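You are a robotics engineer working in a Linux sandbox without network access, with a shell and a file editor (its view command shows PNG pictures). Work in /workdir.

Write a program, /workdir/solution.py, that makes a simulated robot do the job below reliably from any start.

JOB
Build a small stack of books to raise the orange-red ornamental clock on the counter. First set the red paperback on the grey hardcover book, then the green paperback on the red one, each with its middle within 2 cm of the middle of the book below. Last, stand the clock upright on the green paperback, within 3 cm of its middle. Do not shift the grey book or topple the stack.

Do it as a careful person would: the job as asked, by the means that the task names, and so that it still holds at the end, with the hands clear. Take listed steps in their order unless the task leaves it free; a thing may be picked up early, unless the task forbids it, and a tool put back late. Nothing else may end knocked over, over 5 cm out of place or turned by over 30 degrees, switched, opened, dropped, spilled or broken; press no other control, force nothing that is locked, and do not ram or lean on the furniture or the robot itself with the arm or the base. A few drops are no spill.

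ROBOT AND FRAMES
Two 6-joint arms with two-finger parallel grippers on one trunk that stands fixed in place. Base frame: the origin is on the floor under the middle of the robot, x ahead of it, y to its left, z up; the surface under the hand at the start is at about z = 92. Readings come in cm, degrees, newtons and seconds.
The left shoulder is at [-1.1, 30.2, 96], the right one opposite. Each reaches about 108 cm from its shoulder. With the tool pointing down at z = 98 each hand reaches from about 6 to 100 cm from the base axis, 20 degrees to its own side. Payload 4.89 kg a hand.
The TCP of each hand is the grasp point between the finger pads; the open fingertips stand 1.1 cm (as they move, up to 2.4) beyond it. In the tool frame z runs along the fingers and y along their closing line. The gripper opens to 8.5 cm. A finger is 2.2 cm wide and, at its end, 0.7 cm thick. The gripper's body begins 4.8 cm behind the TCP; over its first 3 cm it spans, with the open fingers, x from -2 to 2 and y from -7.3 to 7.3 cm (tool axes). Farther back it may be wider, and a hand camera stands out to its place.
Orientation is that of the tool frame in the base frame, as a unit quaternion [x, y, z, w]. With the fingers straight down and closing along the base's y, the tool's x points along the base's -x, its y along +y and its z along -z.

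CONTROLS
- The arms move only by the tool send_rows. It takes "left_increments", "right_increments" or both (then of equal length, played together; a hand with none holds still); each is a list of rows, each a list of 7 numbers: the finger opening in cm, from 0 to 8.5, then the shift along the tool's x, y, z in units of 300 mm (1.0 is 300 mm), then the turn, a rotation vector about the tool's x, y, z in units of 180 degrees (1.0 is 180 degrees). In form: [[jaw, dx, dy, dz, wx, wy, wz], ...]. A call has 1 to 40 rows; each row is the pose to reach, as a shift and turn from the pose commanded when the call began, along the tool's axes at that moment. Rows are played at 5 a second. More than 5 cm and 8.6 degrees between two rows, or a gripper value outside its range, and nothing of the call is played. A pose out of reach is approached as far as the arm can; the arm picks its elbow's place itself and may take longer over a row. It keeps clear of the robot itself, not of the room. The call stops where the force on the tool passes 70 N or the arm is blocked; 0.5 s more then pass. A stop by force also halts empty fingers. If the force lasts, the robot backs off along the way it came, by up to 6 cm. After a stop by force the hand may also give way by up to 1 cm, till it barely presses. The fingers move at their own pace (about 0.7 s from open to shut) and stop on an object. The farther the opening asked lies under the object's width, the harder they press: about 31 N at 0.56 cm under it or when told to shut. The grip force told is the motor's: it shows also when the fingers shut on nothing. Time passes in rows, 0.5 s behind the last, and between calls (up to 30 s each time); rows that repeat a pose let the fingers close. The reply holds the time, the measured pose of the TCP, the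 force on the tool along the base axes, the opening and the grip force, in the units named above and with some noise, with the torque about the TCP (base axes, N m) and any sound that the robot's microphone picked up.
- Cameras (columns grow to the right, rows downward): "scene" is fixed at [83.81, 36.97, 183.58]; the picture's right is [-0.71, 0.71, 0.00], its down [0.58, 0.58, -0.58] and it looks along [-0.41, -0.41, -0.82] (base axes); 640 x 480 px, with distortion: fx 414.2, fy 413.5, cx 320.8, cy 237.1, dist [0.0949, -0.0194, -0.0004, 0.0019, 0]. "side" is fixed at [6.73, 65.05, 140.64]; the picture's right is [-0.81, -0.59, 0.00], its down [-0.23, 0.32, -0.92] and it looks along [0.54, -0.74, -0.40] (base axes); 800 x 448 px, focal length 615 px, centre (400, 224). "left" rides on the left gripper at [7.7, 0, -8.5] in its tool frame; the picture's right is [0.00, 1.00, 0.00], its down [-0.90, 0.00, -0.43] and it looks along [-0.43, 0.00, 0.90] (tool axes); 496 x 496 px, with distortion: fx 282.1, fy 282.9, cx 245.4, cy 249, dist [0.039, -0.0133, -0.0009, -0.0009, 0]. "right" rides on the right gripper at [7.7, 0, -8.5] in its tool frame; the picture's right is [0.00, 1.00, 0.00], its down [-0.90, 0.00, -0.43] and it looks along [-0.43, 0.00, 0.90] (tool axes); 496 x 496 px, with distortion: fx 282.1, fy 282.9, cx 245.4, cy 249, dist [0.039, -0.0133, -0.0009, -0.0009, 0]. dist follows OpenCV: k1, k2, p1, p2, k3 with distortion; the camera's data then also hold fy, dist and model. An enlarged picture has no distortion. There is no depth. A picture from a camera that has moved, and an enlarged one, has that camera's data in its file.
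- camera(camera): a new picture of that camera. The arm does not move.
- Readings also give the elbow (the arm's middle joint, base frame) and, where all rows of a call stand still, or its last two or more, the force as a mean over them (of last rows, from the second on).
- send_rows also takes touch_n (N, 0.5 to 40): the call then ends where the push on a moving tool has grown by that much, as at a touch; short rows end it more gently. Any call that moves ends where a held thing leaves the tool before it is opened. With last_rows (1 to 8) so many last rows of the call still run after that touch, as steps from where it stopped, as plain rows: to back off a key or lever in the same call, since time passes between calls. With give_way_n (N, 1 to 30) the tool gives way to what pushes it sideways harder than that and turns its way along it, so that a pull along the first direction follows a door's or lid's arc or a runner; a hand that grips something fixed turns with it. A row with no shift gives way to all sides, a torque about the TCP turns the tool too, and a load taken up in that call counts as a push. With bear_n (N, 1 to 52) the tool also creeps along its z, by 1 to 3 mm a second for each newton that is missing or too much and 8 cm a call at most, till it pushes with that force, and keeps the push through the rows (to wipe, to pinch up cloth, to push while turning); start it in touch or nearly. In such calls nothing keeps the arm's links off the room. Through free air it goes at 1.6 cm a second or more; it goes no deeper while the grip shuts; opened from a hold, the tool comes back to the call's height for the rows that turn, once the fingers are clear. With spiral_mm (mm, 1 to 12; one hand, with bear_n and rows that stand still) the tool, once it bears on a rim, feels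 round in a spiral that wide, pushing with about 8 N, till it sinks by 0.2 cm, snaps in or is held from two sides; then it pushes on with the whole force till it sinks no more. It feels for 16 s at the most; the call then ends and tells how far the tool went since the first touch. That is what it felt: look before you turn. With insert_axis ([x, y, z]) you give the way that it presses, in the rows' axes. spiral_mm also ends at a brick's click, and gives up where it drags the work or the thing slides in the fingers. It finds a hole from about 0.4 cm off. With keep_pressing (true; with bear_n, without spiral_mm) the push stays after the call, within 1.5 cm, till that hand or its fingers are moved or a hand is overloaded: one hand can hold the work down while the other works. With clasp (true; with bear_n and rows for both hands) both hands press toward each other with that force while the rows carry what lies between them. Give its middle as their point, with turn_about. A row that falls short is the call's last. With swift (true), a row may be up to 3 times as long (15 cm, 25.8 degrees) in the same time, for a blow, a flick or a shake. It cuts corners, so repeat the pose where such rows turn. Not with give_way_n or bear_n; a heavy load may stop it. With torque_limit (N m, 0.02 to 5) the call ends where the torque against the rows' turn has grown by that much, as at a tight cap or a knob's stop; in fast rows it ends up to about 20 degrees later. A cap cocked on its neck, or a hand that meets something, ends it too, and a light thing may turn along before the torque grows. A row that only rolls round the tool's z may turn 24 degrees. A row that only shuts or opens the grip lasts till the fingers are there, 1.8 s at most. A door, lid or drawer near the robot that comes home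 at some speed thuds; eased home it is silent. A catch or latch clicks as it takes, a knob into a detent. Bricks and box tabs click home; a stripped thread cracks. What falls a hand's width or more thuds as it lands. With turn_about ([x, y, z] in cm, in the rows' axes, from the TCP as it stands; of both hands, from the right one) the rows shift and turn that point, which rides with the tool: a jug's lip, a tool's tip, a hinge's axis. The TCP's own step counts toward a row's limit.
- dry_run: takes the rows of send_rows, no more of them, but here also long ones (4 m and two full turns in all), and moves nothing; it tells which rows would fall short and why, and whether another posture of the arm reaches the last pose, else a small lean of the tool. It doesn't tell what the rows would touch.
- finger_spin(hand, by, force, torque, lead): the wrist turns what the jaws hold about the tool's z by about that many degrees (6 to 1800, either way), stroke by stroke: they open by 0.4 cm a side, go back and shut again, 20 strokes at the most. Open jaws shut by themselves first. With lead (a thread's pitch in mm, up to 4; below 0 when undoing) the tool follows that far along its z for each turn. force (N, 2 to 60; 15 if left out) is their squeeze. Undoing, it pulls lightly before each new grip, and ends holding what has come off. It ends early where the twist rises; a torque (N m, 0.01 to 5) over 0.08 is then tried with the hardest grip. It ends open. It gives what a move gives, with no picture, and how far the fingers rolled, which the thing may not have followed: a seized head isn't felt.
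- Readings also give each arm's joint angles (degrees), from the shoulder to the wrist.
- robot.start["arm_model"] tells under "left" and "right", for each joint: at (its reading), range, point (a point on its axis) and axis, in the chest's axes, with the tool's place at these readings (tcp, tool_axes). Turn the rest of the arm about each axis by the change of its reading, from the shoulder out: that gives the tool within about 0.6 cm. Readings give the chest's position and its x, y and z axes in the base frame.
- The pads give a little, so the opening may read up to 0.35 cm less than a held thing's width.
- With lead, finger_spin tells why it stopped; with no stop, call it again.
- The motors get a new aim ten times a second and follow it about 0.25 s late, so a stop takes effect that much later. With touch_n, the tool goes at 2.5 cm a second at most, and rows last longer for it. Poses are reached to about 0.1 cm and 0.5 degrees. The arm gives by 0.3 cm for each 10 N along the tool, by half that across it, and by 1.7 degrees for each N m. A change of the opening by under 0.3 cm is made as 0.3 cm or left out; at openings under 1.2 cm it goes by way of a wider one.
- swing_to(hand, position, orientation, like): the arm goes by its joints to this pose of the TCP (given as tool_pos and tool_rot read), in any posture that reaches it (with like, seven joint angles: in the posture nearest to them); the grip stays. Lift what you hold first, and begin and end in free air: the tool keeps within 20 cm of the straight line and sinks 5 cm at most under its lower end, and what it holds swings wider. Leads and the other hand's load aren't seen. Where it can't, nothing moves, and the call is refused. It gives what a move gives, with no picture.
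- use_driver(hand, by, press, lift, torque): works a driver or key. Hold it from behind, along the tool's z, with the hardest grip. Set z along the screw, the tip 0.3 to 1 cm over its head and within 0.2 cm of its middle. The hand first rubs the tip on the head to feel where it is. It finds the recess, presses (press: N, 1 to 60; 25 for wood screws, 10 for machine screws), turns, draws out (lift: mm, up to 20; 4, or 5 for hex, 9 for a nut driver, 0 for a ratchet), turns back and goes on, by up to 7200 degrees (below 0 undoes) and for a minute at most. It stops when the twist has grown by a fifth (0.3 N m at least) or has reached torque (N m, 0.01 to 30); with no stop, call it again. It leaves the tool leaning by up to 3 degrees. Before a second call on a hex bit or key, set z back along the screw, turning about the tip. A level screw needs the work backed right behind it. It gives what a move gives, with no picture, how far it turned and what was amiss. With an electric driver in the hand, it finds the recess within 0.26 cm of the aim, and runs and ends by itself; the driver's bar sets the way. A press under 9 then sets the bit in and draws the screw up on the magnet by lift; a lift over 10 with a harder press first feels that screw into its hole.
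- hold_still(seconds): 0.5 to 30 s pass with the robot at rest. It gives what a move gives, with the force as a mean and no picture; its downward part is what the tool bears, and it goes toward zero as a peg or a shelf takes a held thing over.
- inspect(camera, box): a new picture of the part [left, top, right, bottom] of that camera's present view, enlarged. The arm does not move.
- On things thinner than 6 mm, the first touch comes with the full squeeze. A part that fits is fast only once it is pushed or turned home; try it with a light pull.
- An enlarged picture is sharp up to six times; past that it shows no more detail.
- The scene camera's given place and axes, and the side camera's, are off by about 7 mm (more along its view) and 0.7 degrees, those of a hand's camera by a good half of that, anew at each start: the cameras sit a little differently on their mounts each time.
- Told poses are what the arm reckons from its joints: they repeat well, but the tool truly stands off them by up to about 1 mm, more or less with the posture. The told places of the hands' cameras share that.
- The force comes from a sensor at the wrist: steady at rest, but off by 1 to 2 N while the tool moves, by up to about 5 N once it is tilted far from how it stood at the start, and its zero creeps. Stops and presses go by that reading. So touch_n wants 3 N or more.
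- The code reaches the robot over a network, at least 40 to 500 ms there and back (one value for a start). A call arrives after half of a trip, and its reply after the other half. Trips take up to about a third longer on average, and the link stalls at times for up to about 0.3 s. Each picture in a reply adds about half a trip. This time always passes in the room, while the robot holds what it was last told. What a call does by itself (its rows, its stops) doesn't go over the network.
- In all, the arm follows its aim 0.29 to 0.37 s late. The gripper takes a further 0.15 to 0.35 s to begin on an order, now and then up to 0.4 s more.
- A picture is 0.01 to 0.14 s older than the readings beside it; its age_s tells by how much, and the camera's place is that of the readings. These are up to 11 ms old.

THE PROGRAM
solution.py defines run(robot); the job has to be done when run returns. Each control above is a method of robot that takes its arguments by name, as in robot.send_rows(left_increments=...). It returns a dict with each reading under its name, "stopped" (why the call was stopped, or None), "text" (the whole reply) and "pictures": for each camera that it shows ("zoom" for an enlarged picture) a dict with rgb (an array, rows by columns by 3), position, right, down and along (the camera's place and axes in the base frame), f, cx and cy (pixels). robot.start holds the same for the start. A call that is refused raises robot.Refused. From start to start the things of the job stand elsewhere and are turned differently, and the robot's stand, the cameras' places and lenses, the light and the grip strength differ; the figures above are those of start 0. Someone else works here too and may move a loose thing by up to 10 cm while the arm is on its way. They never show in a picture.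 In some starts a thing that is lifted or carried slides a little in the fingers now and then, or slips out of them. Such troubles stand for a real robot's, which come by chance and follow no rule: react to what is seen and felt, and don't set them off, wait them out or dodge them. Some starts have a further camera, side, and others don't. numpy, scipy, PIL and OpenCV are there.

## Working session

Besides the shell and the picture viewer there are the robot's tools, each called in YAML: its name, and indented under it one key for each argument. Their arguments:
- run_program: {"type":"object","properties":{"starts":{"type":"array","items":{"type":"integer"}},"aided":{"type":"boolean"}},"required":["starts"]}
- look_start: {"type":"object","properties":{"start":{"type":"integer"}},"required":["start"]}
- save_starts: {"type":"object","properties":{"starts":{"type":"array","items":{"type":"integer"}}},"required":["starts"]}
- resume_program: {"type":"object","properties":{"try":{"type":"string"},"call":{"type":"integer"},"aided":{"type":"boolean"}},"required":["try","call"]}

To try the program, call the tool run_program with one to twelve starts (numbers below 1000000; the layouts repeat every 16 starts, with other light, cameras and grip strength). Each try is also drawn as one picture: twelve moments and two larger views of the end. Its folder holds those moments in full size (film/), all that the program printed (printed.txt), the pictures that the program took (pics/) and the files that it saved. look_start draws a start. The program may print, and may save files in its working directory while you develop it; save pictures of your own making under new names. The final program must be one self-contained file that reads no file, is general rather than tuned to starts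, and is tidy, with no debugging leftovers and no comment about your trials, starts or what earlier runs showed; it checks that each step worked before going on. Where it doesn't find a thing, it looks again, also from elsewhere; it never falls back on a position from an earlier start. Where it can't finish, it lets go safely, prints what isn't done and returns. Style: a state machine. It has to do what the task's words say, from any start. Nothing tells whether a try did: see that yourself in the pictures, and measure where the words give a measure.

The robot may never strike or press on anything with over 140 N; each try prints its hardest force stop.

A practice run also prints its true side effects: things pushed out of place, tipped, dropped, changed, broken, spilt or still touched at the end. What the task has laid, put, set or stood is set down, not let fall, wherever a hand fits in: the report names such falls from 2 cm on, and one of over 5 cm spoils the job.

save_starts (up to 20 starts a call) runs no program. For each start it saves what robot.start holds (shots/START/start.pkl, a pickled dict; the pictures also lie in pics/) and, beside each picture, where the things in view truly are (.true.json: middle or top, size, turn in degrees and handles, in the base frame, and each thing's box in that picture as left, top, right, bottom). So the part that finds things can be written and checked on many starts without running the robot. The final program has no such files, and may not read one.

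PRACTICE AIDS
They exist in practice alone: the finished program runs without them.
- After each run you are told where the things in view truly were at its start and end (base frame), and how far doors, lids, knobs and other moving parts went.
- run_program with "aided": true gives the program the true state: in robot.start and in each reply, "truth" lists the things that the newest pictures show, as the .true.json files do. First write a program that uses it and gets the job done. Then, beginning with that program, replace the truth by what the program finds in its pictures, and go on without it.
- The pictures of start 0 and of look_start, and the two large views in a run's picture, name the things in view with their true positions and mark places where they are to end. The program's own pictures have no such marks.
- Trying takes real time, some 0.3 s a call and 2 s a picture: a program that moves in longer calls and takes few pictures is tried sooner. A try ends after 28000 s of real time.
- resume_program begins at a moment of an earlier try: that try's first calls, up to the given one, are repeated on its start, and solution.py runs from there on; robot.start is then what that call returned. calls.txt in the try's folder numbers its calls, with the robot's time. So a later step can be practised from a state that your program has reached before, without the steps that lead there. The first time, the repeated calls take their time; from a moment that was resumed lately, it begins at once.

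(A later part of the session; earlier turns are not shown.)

```bash
cd /workdir; ls; ls runs; wc -l dev/*.py; grep -v '^  #' runs/017_start12/log.txt | head -200
```

```text
dev
pics
runs
shots
solution.py
start0
summ.py
003_start0
004_start1
005_start1
006_start5
007_start1
008_start6
009_start1
010_start1
011_start0
011_start2
011_start3
011_start4
011_start5
011_start7
012_start3
013_start3
014_start3
015_start3
016_start4
017_start10
017_start11
017_start12
017_start13
017_start14
017_start15
017_start4
017_start8
017_start9
    65 dev/base.py
    10 dev/data.py
    16 dev/draw.py
    46 dev/e1.py
    12 dev/e2.py
    15 dev/e3.py
    56 dev/e4.py
    14 dev/e5.py
    51 dev/mock.py
    11 dev/mont.py
   141 dev/p1_geom.py
   113 dev/p2_arm.py
   390 dev/p3_vision.py
   133 dev/p4_scene.py
   192 dev/p5_robot.py
   226 dev/p6_grips.py
   336 dev/p7_job.py
  1531 dev/sol.py
  1593 dev/soldev.py
    10 dev/t1.py
     9 dev/t2.py
    30 dev/t_clock.py
    26 dev/t_vis.py
    62 dev/tail_dev.py
    28 dev/vis.py
    12 dev/x1.py
     5 dev/x2.py
    10 dev/x3.py
    20 dev/x4.py
  5163 total
  see #0 3.0s green (58.6 27.5 93.5) s0 q0.95/234 d0.44 e(-0.1 -0.5 -0.0) | red (47.0 -34.0 100.8) s0 q0.94/209 d0.31 e(0.0 0.5 0.1) | clock (78.5 -13.9 101.3) s0 q0.76/223 d0.89 e(-0.4 0.3 0.0) | grey (48.6 5.9 93.6) s0 q0.81/568 d0.49 e(-0.2 -0.1 0.0)
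CHOOSE None
   plan 0.6s red grey Pinch ['right'] cost 0.0 (180, -1) [ 0. -0. -1.]
APPROACH red
  see #6 0.1s green (58.5 27.5 93.5) s0 q0.94/194 d0.45 e(-0.2 -0.5 -0.0) | red (47.1 -34.1 100.8) s0 q0.95/182 d0.30 e(0.1 0.4 0.1) | clock (78.5 -13.9 101.3) s0 q0.76/220 d1.30 e(-0.4 0.3 0.0) | grey (48.6 5.7 93.6) s0 q0.85/433 d0.52 e(-0.2 -0.3 0.0)
GRASP red
CARRY red
  see #14 0.1s green (58.5 27.6 93.5) s0 q0.93/194 d0.46 e(-0.2 -0.4 -0.0) | red (50.2 -15.5 102.1) s27 q0.88/199 d0.54 e(0.4 0.3 0.4) | clock (78.5 -13.8 101.3) s0 q0.76/296 d0.74 e(-0.4 0.4 0.0) | grey (48.6 5.7 93.6) s0 q0.85/494 d0.49 e(-0.2 -0.3 0.0)
     in hand [9.5 3.2 0.6] [-1.    0.03 -0.06]
CARRY red
  see #19 2.5s green (58.5 27.7 93.5) s0 q0.90/215 d0.47 e(-0.2 -0.3 -0.0) | red (50.8 5.6 104.2) s35 q0.91/179 d0.43 e(0.1 0.2 0.5) | clock (78.5 -13.8 101.3) s0 q0.72/254 d1.24 e(-0.4 0.4 0.0) | grey (48.6 5.9 93.6) s0 q0.84/453 d0.51 e(-0.2 -0.1 -0.0)
     in hand [9.5 3.3 0.6] [-1.    0.03 -0.07]
SET_DOWN red
RELEASE red
WITHDRAW red
LOOK red
  see #30 0.1s green (58.5 27.7 93.5) s0 q0.92/250 d0.43 e(-0.2 -0.3 -0.0) | red (48.8 5.7 96.9) s0 q0.93/291 d0.33 e(-0.2 0.0 0.0) | clock (78.4 -13.8 101.3) s0 q0.75/222 d1.31 e(-0.5 0.4 0.0) | grey (48.5 6.0 93.6) s0 q0.87/509 d0.40 e(-0.3 -0.0 -0.0)
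CHOOSE red
   plan 0.4s green red Clasp ['left', 'right'] cost 4.000147749054777 (180, 1) [ 0.   -0.5  -0.87] [-0.    0.34 -0.94]
APPROACH green
  see #37 1.6s green (58.8 27.8 93.5) s0 q0.95/305 d0.30 e(0.1 -0.2 0.0) | red (48.9 5.7 96.9) s0 q0.82/121 d0.79 e(-0.1 0.0 0.0) | clock (78.4 -13.8 101.3) s0 q0.74/91 d3.31 e(-0.5 0.4 0.0) | grey (48.7 6.0 93.6) s0 q0.82/251 d0.66 e(-0.1 -0.0 -0.0)
GRASP green
CARRY green
  see #52 1.0s green (48.7 5.7 102.6) s1 q0.94/154 d0.35 e(-0.1 -0.0 0.0) | red (49.0 5.8 96.9) s0 q0.90/103 d1.09 e(-2.4 -1.8 0.0) | clock (78.4 -13.8 101.3) s0 q0.72/71 d3.44 e(-0.5 0.4 0.0) | grey (48.6 5.9 93.6) s0 q0.71/247 d0.95 e(-0.2 -0.1 -0.0)
     in hand [0.2 7.  0.4] [ 0.1 -6.9  0.5] [-0.01 -0.49 -0.87] [-0.01  0.33 -0.94]
SET_DOWN green
RELEASE green
WITHDRAW green
LOOK green
  see #62 2.0s green (49.3 5.7 100.1) s0 q0.93/284 d0.34 e(0.2 -0.1 0.0) | red (51.5 7.7 96.9) s0 q0.88/187 d0.48 e(0.1 0.1 0.0) | clock (78.6 -13.8 101.3) s0 q0.74/175 d1.41 e(-0.3 0.4 0.0) | grey (48.7 5.9 93.6) s0 q0.86/462 d0.45 e(-0.1 -0.1 -0.0)
CHOOSE green
   plan 0.5s green None Clasp ['left', 'right'] cost 4.001195142653125 (0, 1) [-0.01 -0.5  -0.87] [ 0.    0.34 -0.94]
APPROACH green
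  see #68 1.3s green (49.3 5.8 100.1) s0 q0.98/283 d0.30 e(0.2 -0.0 0.0) | red (51.5 7.6 96.9) s0 q0.82/152 d0.51 e(0.1 -0.0 0.0) | clock (78.6 -13.8 101.3) s0 q0.71/82 d3.35 e(-0.3 0.4 0.0) | grey (48.8 5.9 93.6) s0 q0.74/306 d0.65 e(-0.0 -0.1 -0.0)
GRASP green
CARRY green
  see #83 1.2s green (58.4 27.5 96.0) s0 q0.94/180 d0.33 e(-0.1 0.0 0.0) | red (51.5 7.6 96.9) s0 q0.82/105 d1.66 e(0.1 -0.0 0.0) | clock (78.6 -13.8 101.3) s0 q0.71/78 d3.62 e(-0.3 0.4 0.0) | grey (48.8 5.8 93.6) s0 q0.87/207 d0.70 e(-0.0 -0.2 -0.0)
     in hand [0.3 7.  0.4] [ 0.3 -6.9  0.5] [-0.01 -0.49 -0.87] [ 0.    0.33 -0.94]
SET_DOWN green
RELEASE green
WITHDRAW green
LOOK green
  see #94 3.5s green (58.5 27.2 93.5) s0 q0.93/234 d0.42 e(-0.2 -0.3 -0.0) | red (51.3 7.6 96.9) s0 q0.93/291 d0.33 e(-0.1 0.0 0.0) | clock (78.5 -13.8 101.3) s0 q0.74/223 d1.34 e(-0.4 0.4 0.0) | grey (48.8 5.8 93.6) s0 q0.69/497 d0.68 e(-0.0 -0.2 -0.0)
CHOOSE green
   plan 0.5s red grey Clasp ['left', 'right'] cost 3.2066009960815207 (180, -1) [-0.01 -0.5  -0.87] [ 0.01  0.5  -0.87]
APPROACH red
  see #100 2.4s green (58.7 27.3 93.5) s0 q0.94/210 d0.37 e(-0.0 -0.2 0.0) | red (51.5 7.6 96.9) s0 q0.95/318 d0.31 e(0.1 -0.0 0.0) | clock (78.5 -13.8 101.3) s0 q0.72/74 d3.52 e(-0.4 0.4 0.0) | grey (48.8 5.9 93.6) s0 q0.75/330 d0.61 e(-0.0 -0.1 -0.0)
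GRASP red
CARRY red
  see #111 1.4s green (58.6 27.3 93.5) s0 q0.92/178 d0.67 e(-0.1 -0.2 0.0) | red (48.8 5.9 99.4) s0 q0.82/143 d1.41 e(-0.0 0.0 0.0) | clock (78.5 -13.8 101.3) s0 q0.65/65 d5.02 e(-0.4 0.4 0.0) | grey (48.7 6.0 93.6) s0 q0.81/238 d0.64 e(-0.1 -0.0 -0.0)
     in hand [-0.1  7.  -0.3] [-0.1 -7.  -0.2] [-0.   -0.5   0.87] [-0.    0.49  0.87]
SET_DOWN red
RELEASE red
WITHDRAW red
LOOK red
  see #121 3.0s green (58.7 27.3 93.5) s0 q0.93/264 d0.39 e(0.0 -0.2 0.0) | red (48.9 6.0 96.9) s0 q0.93/292 d0.34 e(0.1 -0.0 0.0) | clock (78.7 -13.9 101.3) s0 q0.74/171 d1.38 e(-0.2 0.3 0.0) | grey (48.7 6.0 93.6) s0 q0.84/509 d0.45 e(-0.1 -0.0 -0.0)
CHOOSE red
   plan 0.3s green red Clasp ['left', 'right'] cost 12.000047465687096 (180, 1) [-0.   -0.64 -0.77] [ 0.    0.17 -0.98]
APPROACH green
  see #128 1.6s green (58.9 27.4 93.5) s0 q0.96/271 d0.28 e(0.2 -0.1 0.0) | red (49.0 6.0 96.9) s0 q0.84/139 d0.64 e(0.2 -0.0 0.0) | clock (78.7 -13.9 101.3) s0 q0.72/86 d3.50 e(-0.2 0.3 0.0) | grey (48.8 6.0 93.6) s0 q0.85/325 d0.52 e(-0.0 -0.0 -0.0)
GRASP green
CARRY green
  see #142 0.9s green (48.8 5.9 102.7) s1 q0.97/192 d0.28 e(-0.1 -0.1 0.1) | red (49.0 6.0 96.9) s0 q0.76/97 d2.21 e(0.2 -0.0 0.0) | clock (77.4 -19.7 98.3) s0 q0.63/70 d5.28 e(-1.5 -5.5 -3.0) | grey (48.9 5.9 93.6) s0 q0.87/236 d0.65 e(0.1 -0.1 -0.0)
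     in hand [0.2 7.1 0.6] [ 0.3 -6.7  0.7] [-0.01 -0.65 -0.76] [-0.    0.14 -0.99]
SET_DOWN green
RELEASE green
WITHDRAW green
LOOK green
  see #152 1.7s green (49.3 6.0 100.1) s0 q0.91/285 d0.35 e(0.1 -0.1 0.0) | red (49.0 6.0 96.9) s0 kept(0.23/183) e(0.2 -0.0 0.0) | clock (79.3 -14.1 101.3) s0 q0.74/174 d1.38 e(0.4 0.1 0.0) | grey (48.9 5.9 93.6) s0 q0.88/473 d0.43 e(0.1 -0.1 -0.0)
CHOOSE green
   plan 0.2s clock green Pinch ['right'] cost 0.0 (47, 1) [-0.  0. -1.]
APPROACH clock
  see #157 2.0s green (49.3 5.9 100.1) s0 q0.94/231 d0.42 e(0.1 -0.2 0.0) | red (49.0 6.0 96.9) s0 kept(0.12/170) e(0.2 -0.0 0.0) | clock (78.7 -13.9 101.3) s0 q0.73/204 d0.65 e(-0.2 0.3 0.0) | grey (49.0 5.9 93.6) s0 q0.84/433 d0.49 e(0.2 -0.1 -0.0)
GRASP clock
CARRY clock
  see #165 0.1s green (49.4 5.9 100.1) s0 q0.90/261 d0.41 e(0.2 -0.2 0.0) | red (49.0 6.0 96.9) s0 kept(0.21/174) e(0.2 -0.0 0.0) | clock (62.2 -2.8 112.1) s0 kept(0.35/172) e(-1.3 1.9 3.3) | grey (49.1 5.9 93.6) s0 q0.83/434 d0.46 e(0.3 -0.1 -0.0)
     in hand [ 6.3 -0.   0. ] [-1.   -0.   -0.01]
CARRY clock
  see #170 1.3s green (42.5 10.0 100.1) s0 q0.95/258 d0.28 e(0.0 -0.4 0.0) | red (48.9 6.0 96.9) s0 q0.76/114 d0.62 e(0.1 -0.0 0.0) | clock (49.5 5.9 113.3) s1 kept(0.31/237) e(-0.9 2.2 3.2) | grey (48.9 6.0 93.6) s0 q0.82/344 d0.52 e(0.1 -0.0 -0.0)
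     in hand [ 6.3 -0.   0. ] [-1.   -0.   -0.01]
CARRY clock
  see #175 1.6s green (38.3 15.5 97.0) s43 q0.90/208 d0.37 e(0.1 -0.2 0.2) | red (48.9 6.0 96.9) s0 q0.90/178 d0.39 e(0.1 -0.0 0.0) | clock (42.5 10.0 113.5) s0 kept(0.20/189) e(-0.9 2.1 3.4) | grey (48.6 6.1 93.6) s0 q0.81/268 d0.54 e(-0.2 0.1 -0.0)
     in hand [ 6.3 -0.   0. ] [-1.   -0.   -0.01]
CARRY clock
CARRY: there is no clear way for the clock
RECOVER clock
  see #182 1.7s green (38.0 15.9 96.8) s40 q0.91/280 d0.33 e(0.2 -0.5 0.2) | red (48.8 6.0 96.9) s0 q0.91/164 d0.39 e(0.0 -0.0 0.0) | clock (45.1 6.5 107.9) s0 q0.60/268 d0.86 e(-0.2 0.1 0.0) | grey (48.5 6.1 93.6) s0 q0.82/268 d0.54 e(-0.3 0.1 -0.0)
WITHDRAW clock
LOOK clock
  see #187 1.7s green (37.9 16.0 96.8) s38 q0.92/265 d0.37 e(0.1 -0.4 0.2) | red (48.8 6.0 96.9) s0 q0.91/163 d0.40 e(0.0 -0.0 0.0) | clock (45.1 6.5 107.9) s0 q0.60/262 d1.03 e(-0.2 0.1 0.0) | grey (48.5 6.0 93.6) s0 q0.83/342 d0.52 e(-0.3 0.0 -0.0)
CHOOSE clock
   plan 0.2s clock None Pinch ['right'] cost 4.800000000000001 (24, 1) [ 0.14  0.16 -0.98]
APPROACH clock
  see #192 1.8s green (37.9 16.1 96.8) s38 q0.91/268 d0.31 e(0.1 -0.3 0.2) | red (48.8 6.0 96.9) s0 q0.92/186 d0.33 e(-0.0 -0.0 0.0) | clock (45.1 6.5 107.9) s0 q0.59/256 d1.00 e(-0.2 0.1 0.0) | grey (48.4 6.1 93.6) s0 q0.79/284 d0.56 e(-0.4 0.1 -0.0)
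GRASP clock
CARRY clock
  see #200 0.1s green (37.9 16.1 96.8) s38 q0.93/222 d0.46 e(0.1 -0.3 0.2) | red (48.8 6.0 96.9) s0 q0.90/203 d0.39 e(-0.0 0.0 0.0) | clock (63.7 -4.7 106.9) s0 q0.77/199 d0.40 e(-0.2 0.4 0.3) | grey (48.3 6.1 93.6) s0 q0.80/244 d0.70 e(-0.5 0.1 -0.0)
     in hand [ 6.  -0.1 -0. ] [-0.98  0.21  0.  ]
CARRY clock
  see #205 0.1s green (37.9 16.1 96.8) s38 q0.92/223 d0.47 e(0.1 -0.3 0.2) | red (48.9 6.0 96.9) s0 q0.89/183 d0.53 e(0.1 0.0 0.0) | clock (78.5 -13.9 103.9) s0 q0.75/216 d0.41 e(-0.1 0.4 0.4) | grey (48.3 6.1 93.6) s0 q0.79/237 d0.83 e(-0.5 0.1 -0.0)
     in hand [ 5.9 -0.1 -0.1] [-0.98  0.21  0.  ]
SET_DOWN clock
RELEASE clock
WITHDRAW clock
LOOK clock
  see #215 0.1s green (37.9 16.2 96.8) s37 q0.93/305 d0.35 e(0.1 -0.2 0.2) | red (48.9 6.0 96.9) s0 q0.92/239 d0.36 e(0.1 -0.0 0.0) | clock (78.8 -13.2 101.3) s0 q0.79/202 d1.16 e(0.3 0.9 0.0) | grey (48.4 6.0 93.6) s0 q0.83/353 d0.49 e(-0.4 -0.0 -0.0)
CHOOSE clock
   plan 0.3s green red Clasp ['left', 'right'] cost 25.764556628747087 (180, 1) [-0.1  -0.61 -0.78] [ 0.24 -0.57 -0.79]
APPROACH green
  see #222 0.1s green (37.9 16.2 96.7) s37 q0.88/159 d0.42 e(0.1 -0.2 0.1) | red (48.9 6.1 96.9) s0 q0.90/181 d0.33 e(0.1 0.1 0.0) | clock (78.7 -13.4 101.3) s0 q0.83/93 d1.80 e(0.2 0.7 0.0) | grey (48.4 6.0 93.6) s0 q0.80/222 d0.54 e(-0.4 0.0 -0.0)
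GRASP green
CARRY green
  see #235 0.1s green (48.9 6.1 102.5) s0 q0.93/91 d1.18 e(0.1 -0.3 -0.2) | red (48.9 6.1 96.9) s0 q0.77/90 d2.34 e(0.1 0.1 0.0) | clock (78.7 -13.6 101.3) s0 q0.85/94 d2.22 e(0.2 0.5 0.0) | grey (48.4 6.0 93.6) s0 q0.86/206 d1.54 e(-0.4 0.0 -0.0)
     in hand [9.9 0.1 0.9] [-10.1   0.1   0.8] [-0.16  0.   -0.99] [ 0.16 -0.   -0.99]
SET_DOWN green
RELEASE green
WITHDRAW green
LOOK green
  see #245 0.1s green (48.6 6.4 100.1) s0 q0.95/295 d0.31 e(-0.2 -0.0 0.0) | red (48.9 6.1 96.9) s0 kept(0.30/142) e(0.1 0.1 0.0) | clock (78.3 -13.5 101.3) s0 q0.82/268 d0.71 e(-0.2 0.6 0.0) | grey (48.5 6.0 93.6) s0 q0.89/473 d0.39 e(-0.3 0.0 -0.0)
CHOOSE green
   plan 0.2s clock green Pinch ['right'] cost 0.0 (24, 1) [-0.  0. -1.]
APPROACH clock
  see #250 0.1s green (48.6 6.3 100.1) s0 q0.94/240 d0.43 e(-0.2 -0.1 0.0) | red (48.9 6.1 96.9) s0 kept(0.15/122) e(0.1 0.1 0.0) | clock (78.2 -13.6 101.3) s0 q0.78/282 d0.58 e(-0.3 0.5 0.0) | grey (48.6 6.0 93.6) s0 q0.86/376 d0.47 e(-0.2 -0.0 -0.0)
GRASP clock
CARRY clock
  see #258 0.1s green (48.6 6.3 100.1) s0 q0.93/267 d0.36 e(-0.2 -0.1 0.0) | red (48.9 6.1 96.9) s0 kept(0.19/171) e(0.1 0.1 0.0) | clock (62.2 -2.9 111.3) s0 q0.76/239 d0.41 e(-0.4 0.4 -0.0) | grey (48.6 6.0 93.6) s0 q0.85/407 d0.50 e(-0.2 0.0 -0.0)
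     in hand [ 6.4  0.  -0. ] [-1.  0.  0.]
CARRY clock
  see #263 0.1s green (48.6 6.3 100.1) s0 q0.91/225 d0.37 e(-0.2 -0.1 0.0) | red (48.9 6.1 96.9) s0 kept(0.15/122) e(0.1 0.1 0.0) | clock (48.6 6.4 113.4) s0 q0.72/245 d0.46 e(-0.3 0.4 -0.1) | grey (48.5 6.1 93.6) s0 q0.86/403 d0.41 e(-0.3 0.1 -0.0)
     in hand [ 6.4 -0.  -0. ] [-1.  0.  0.]
SET_DOWN clock
RELEASE clock
WITHDRAW clock
LOOK clock
  see #273 2.3s green (48.6 6.4 100.1) s0 q0.91/237 d0.39 e(-0.2 -0.0 0.0) | red (48.9 6.1 96.9) s0 kept(0.24/181) e(0.1 0.1 0.0) | clock (48.6 6.2 110.9) s0 q0.73/289 d0.64 e(-0.3 0.3 0.0) | grey (48.5 6.0 93.6) s0 q0.87/471 d0.42 e(-0.3 0.0 -0.0)
CHOOSE clock
FINISH clock
done: the red paperback is on the grey hardcover, 0.4 cm from its middle
done: the green paperback is on the red paperback, 0.4 cm from its middle
done: the clock is on the green paperback, 0.1 cm from its middle
```

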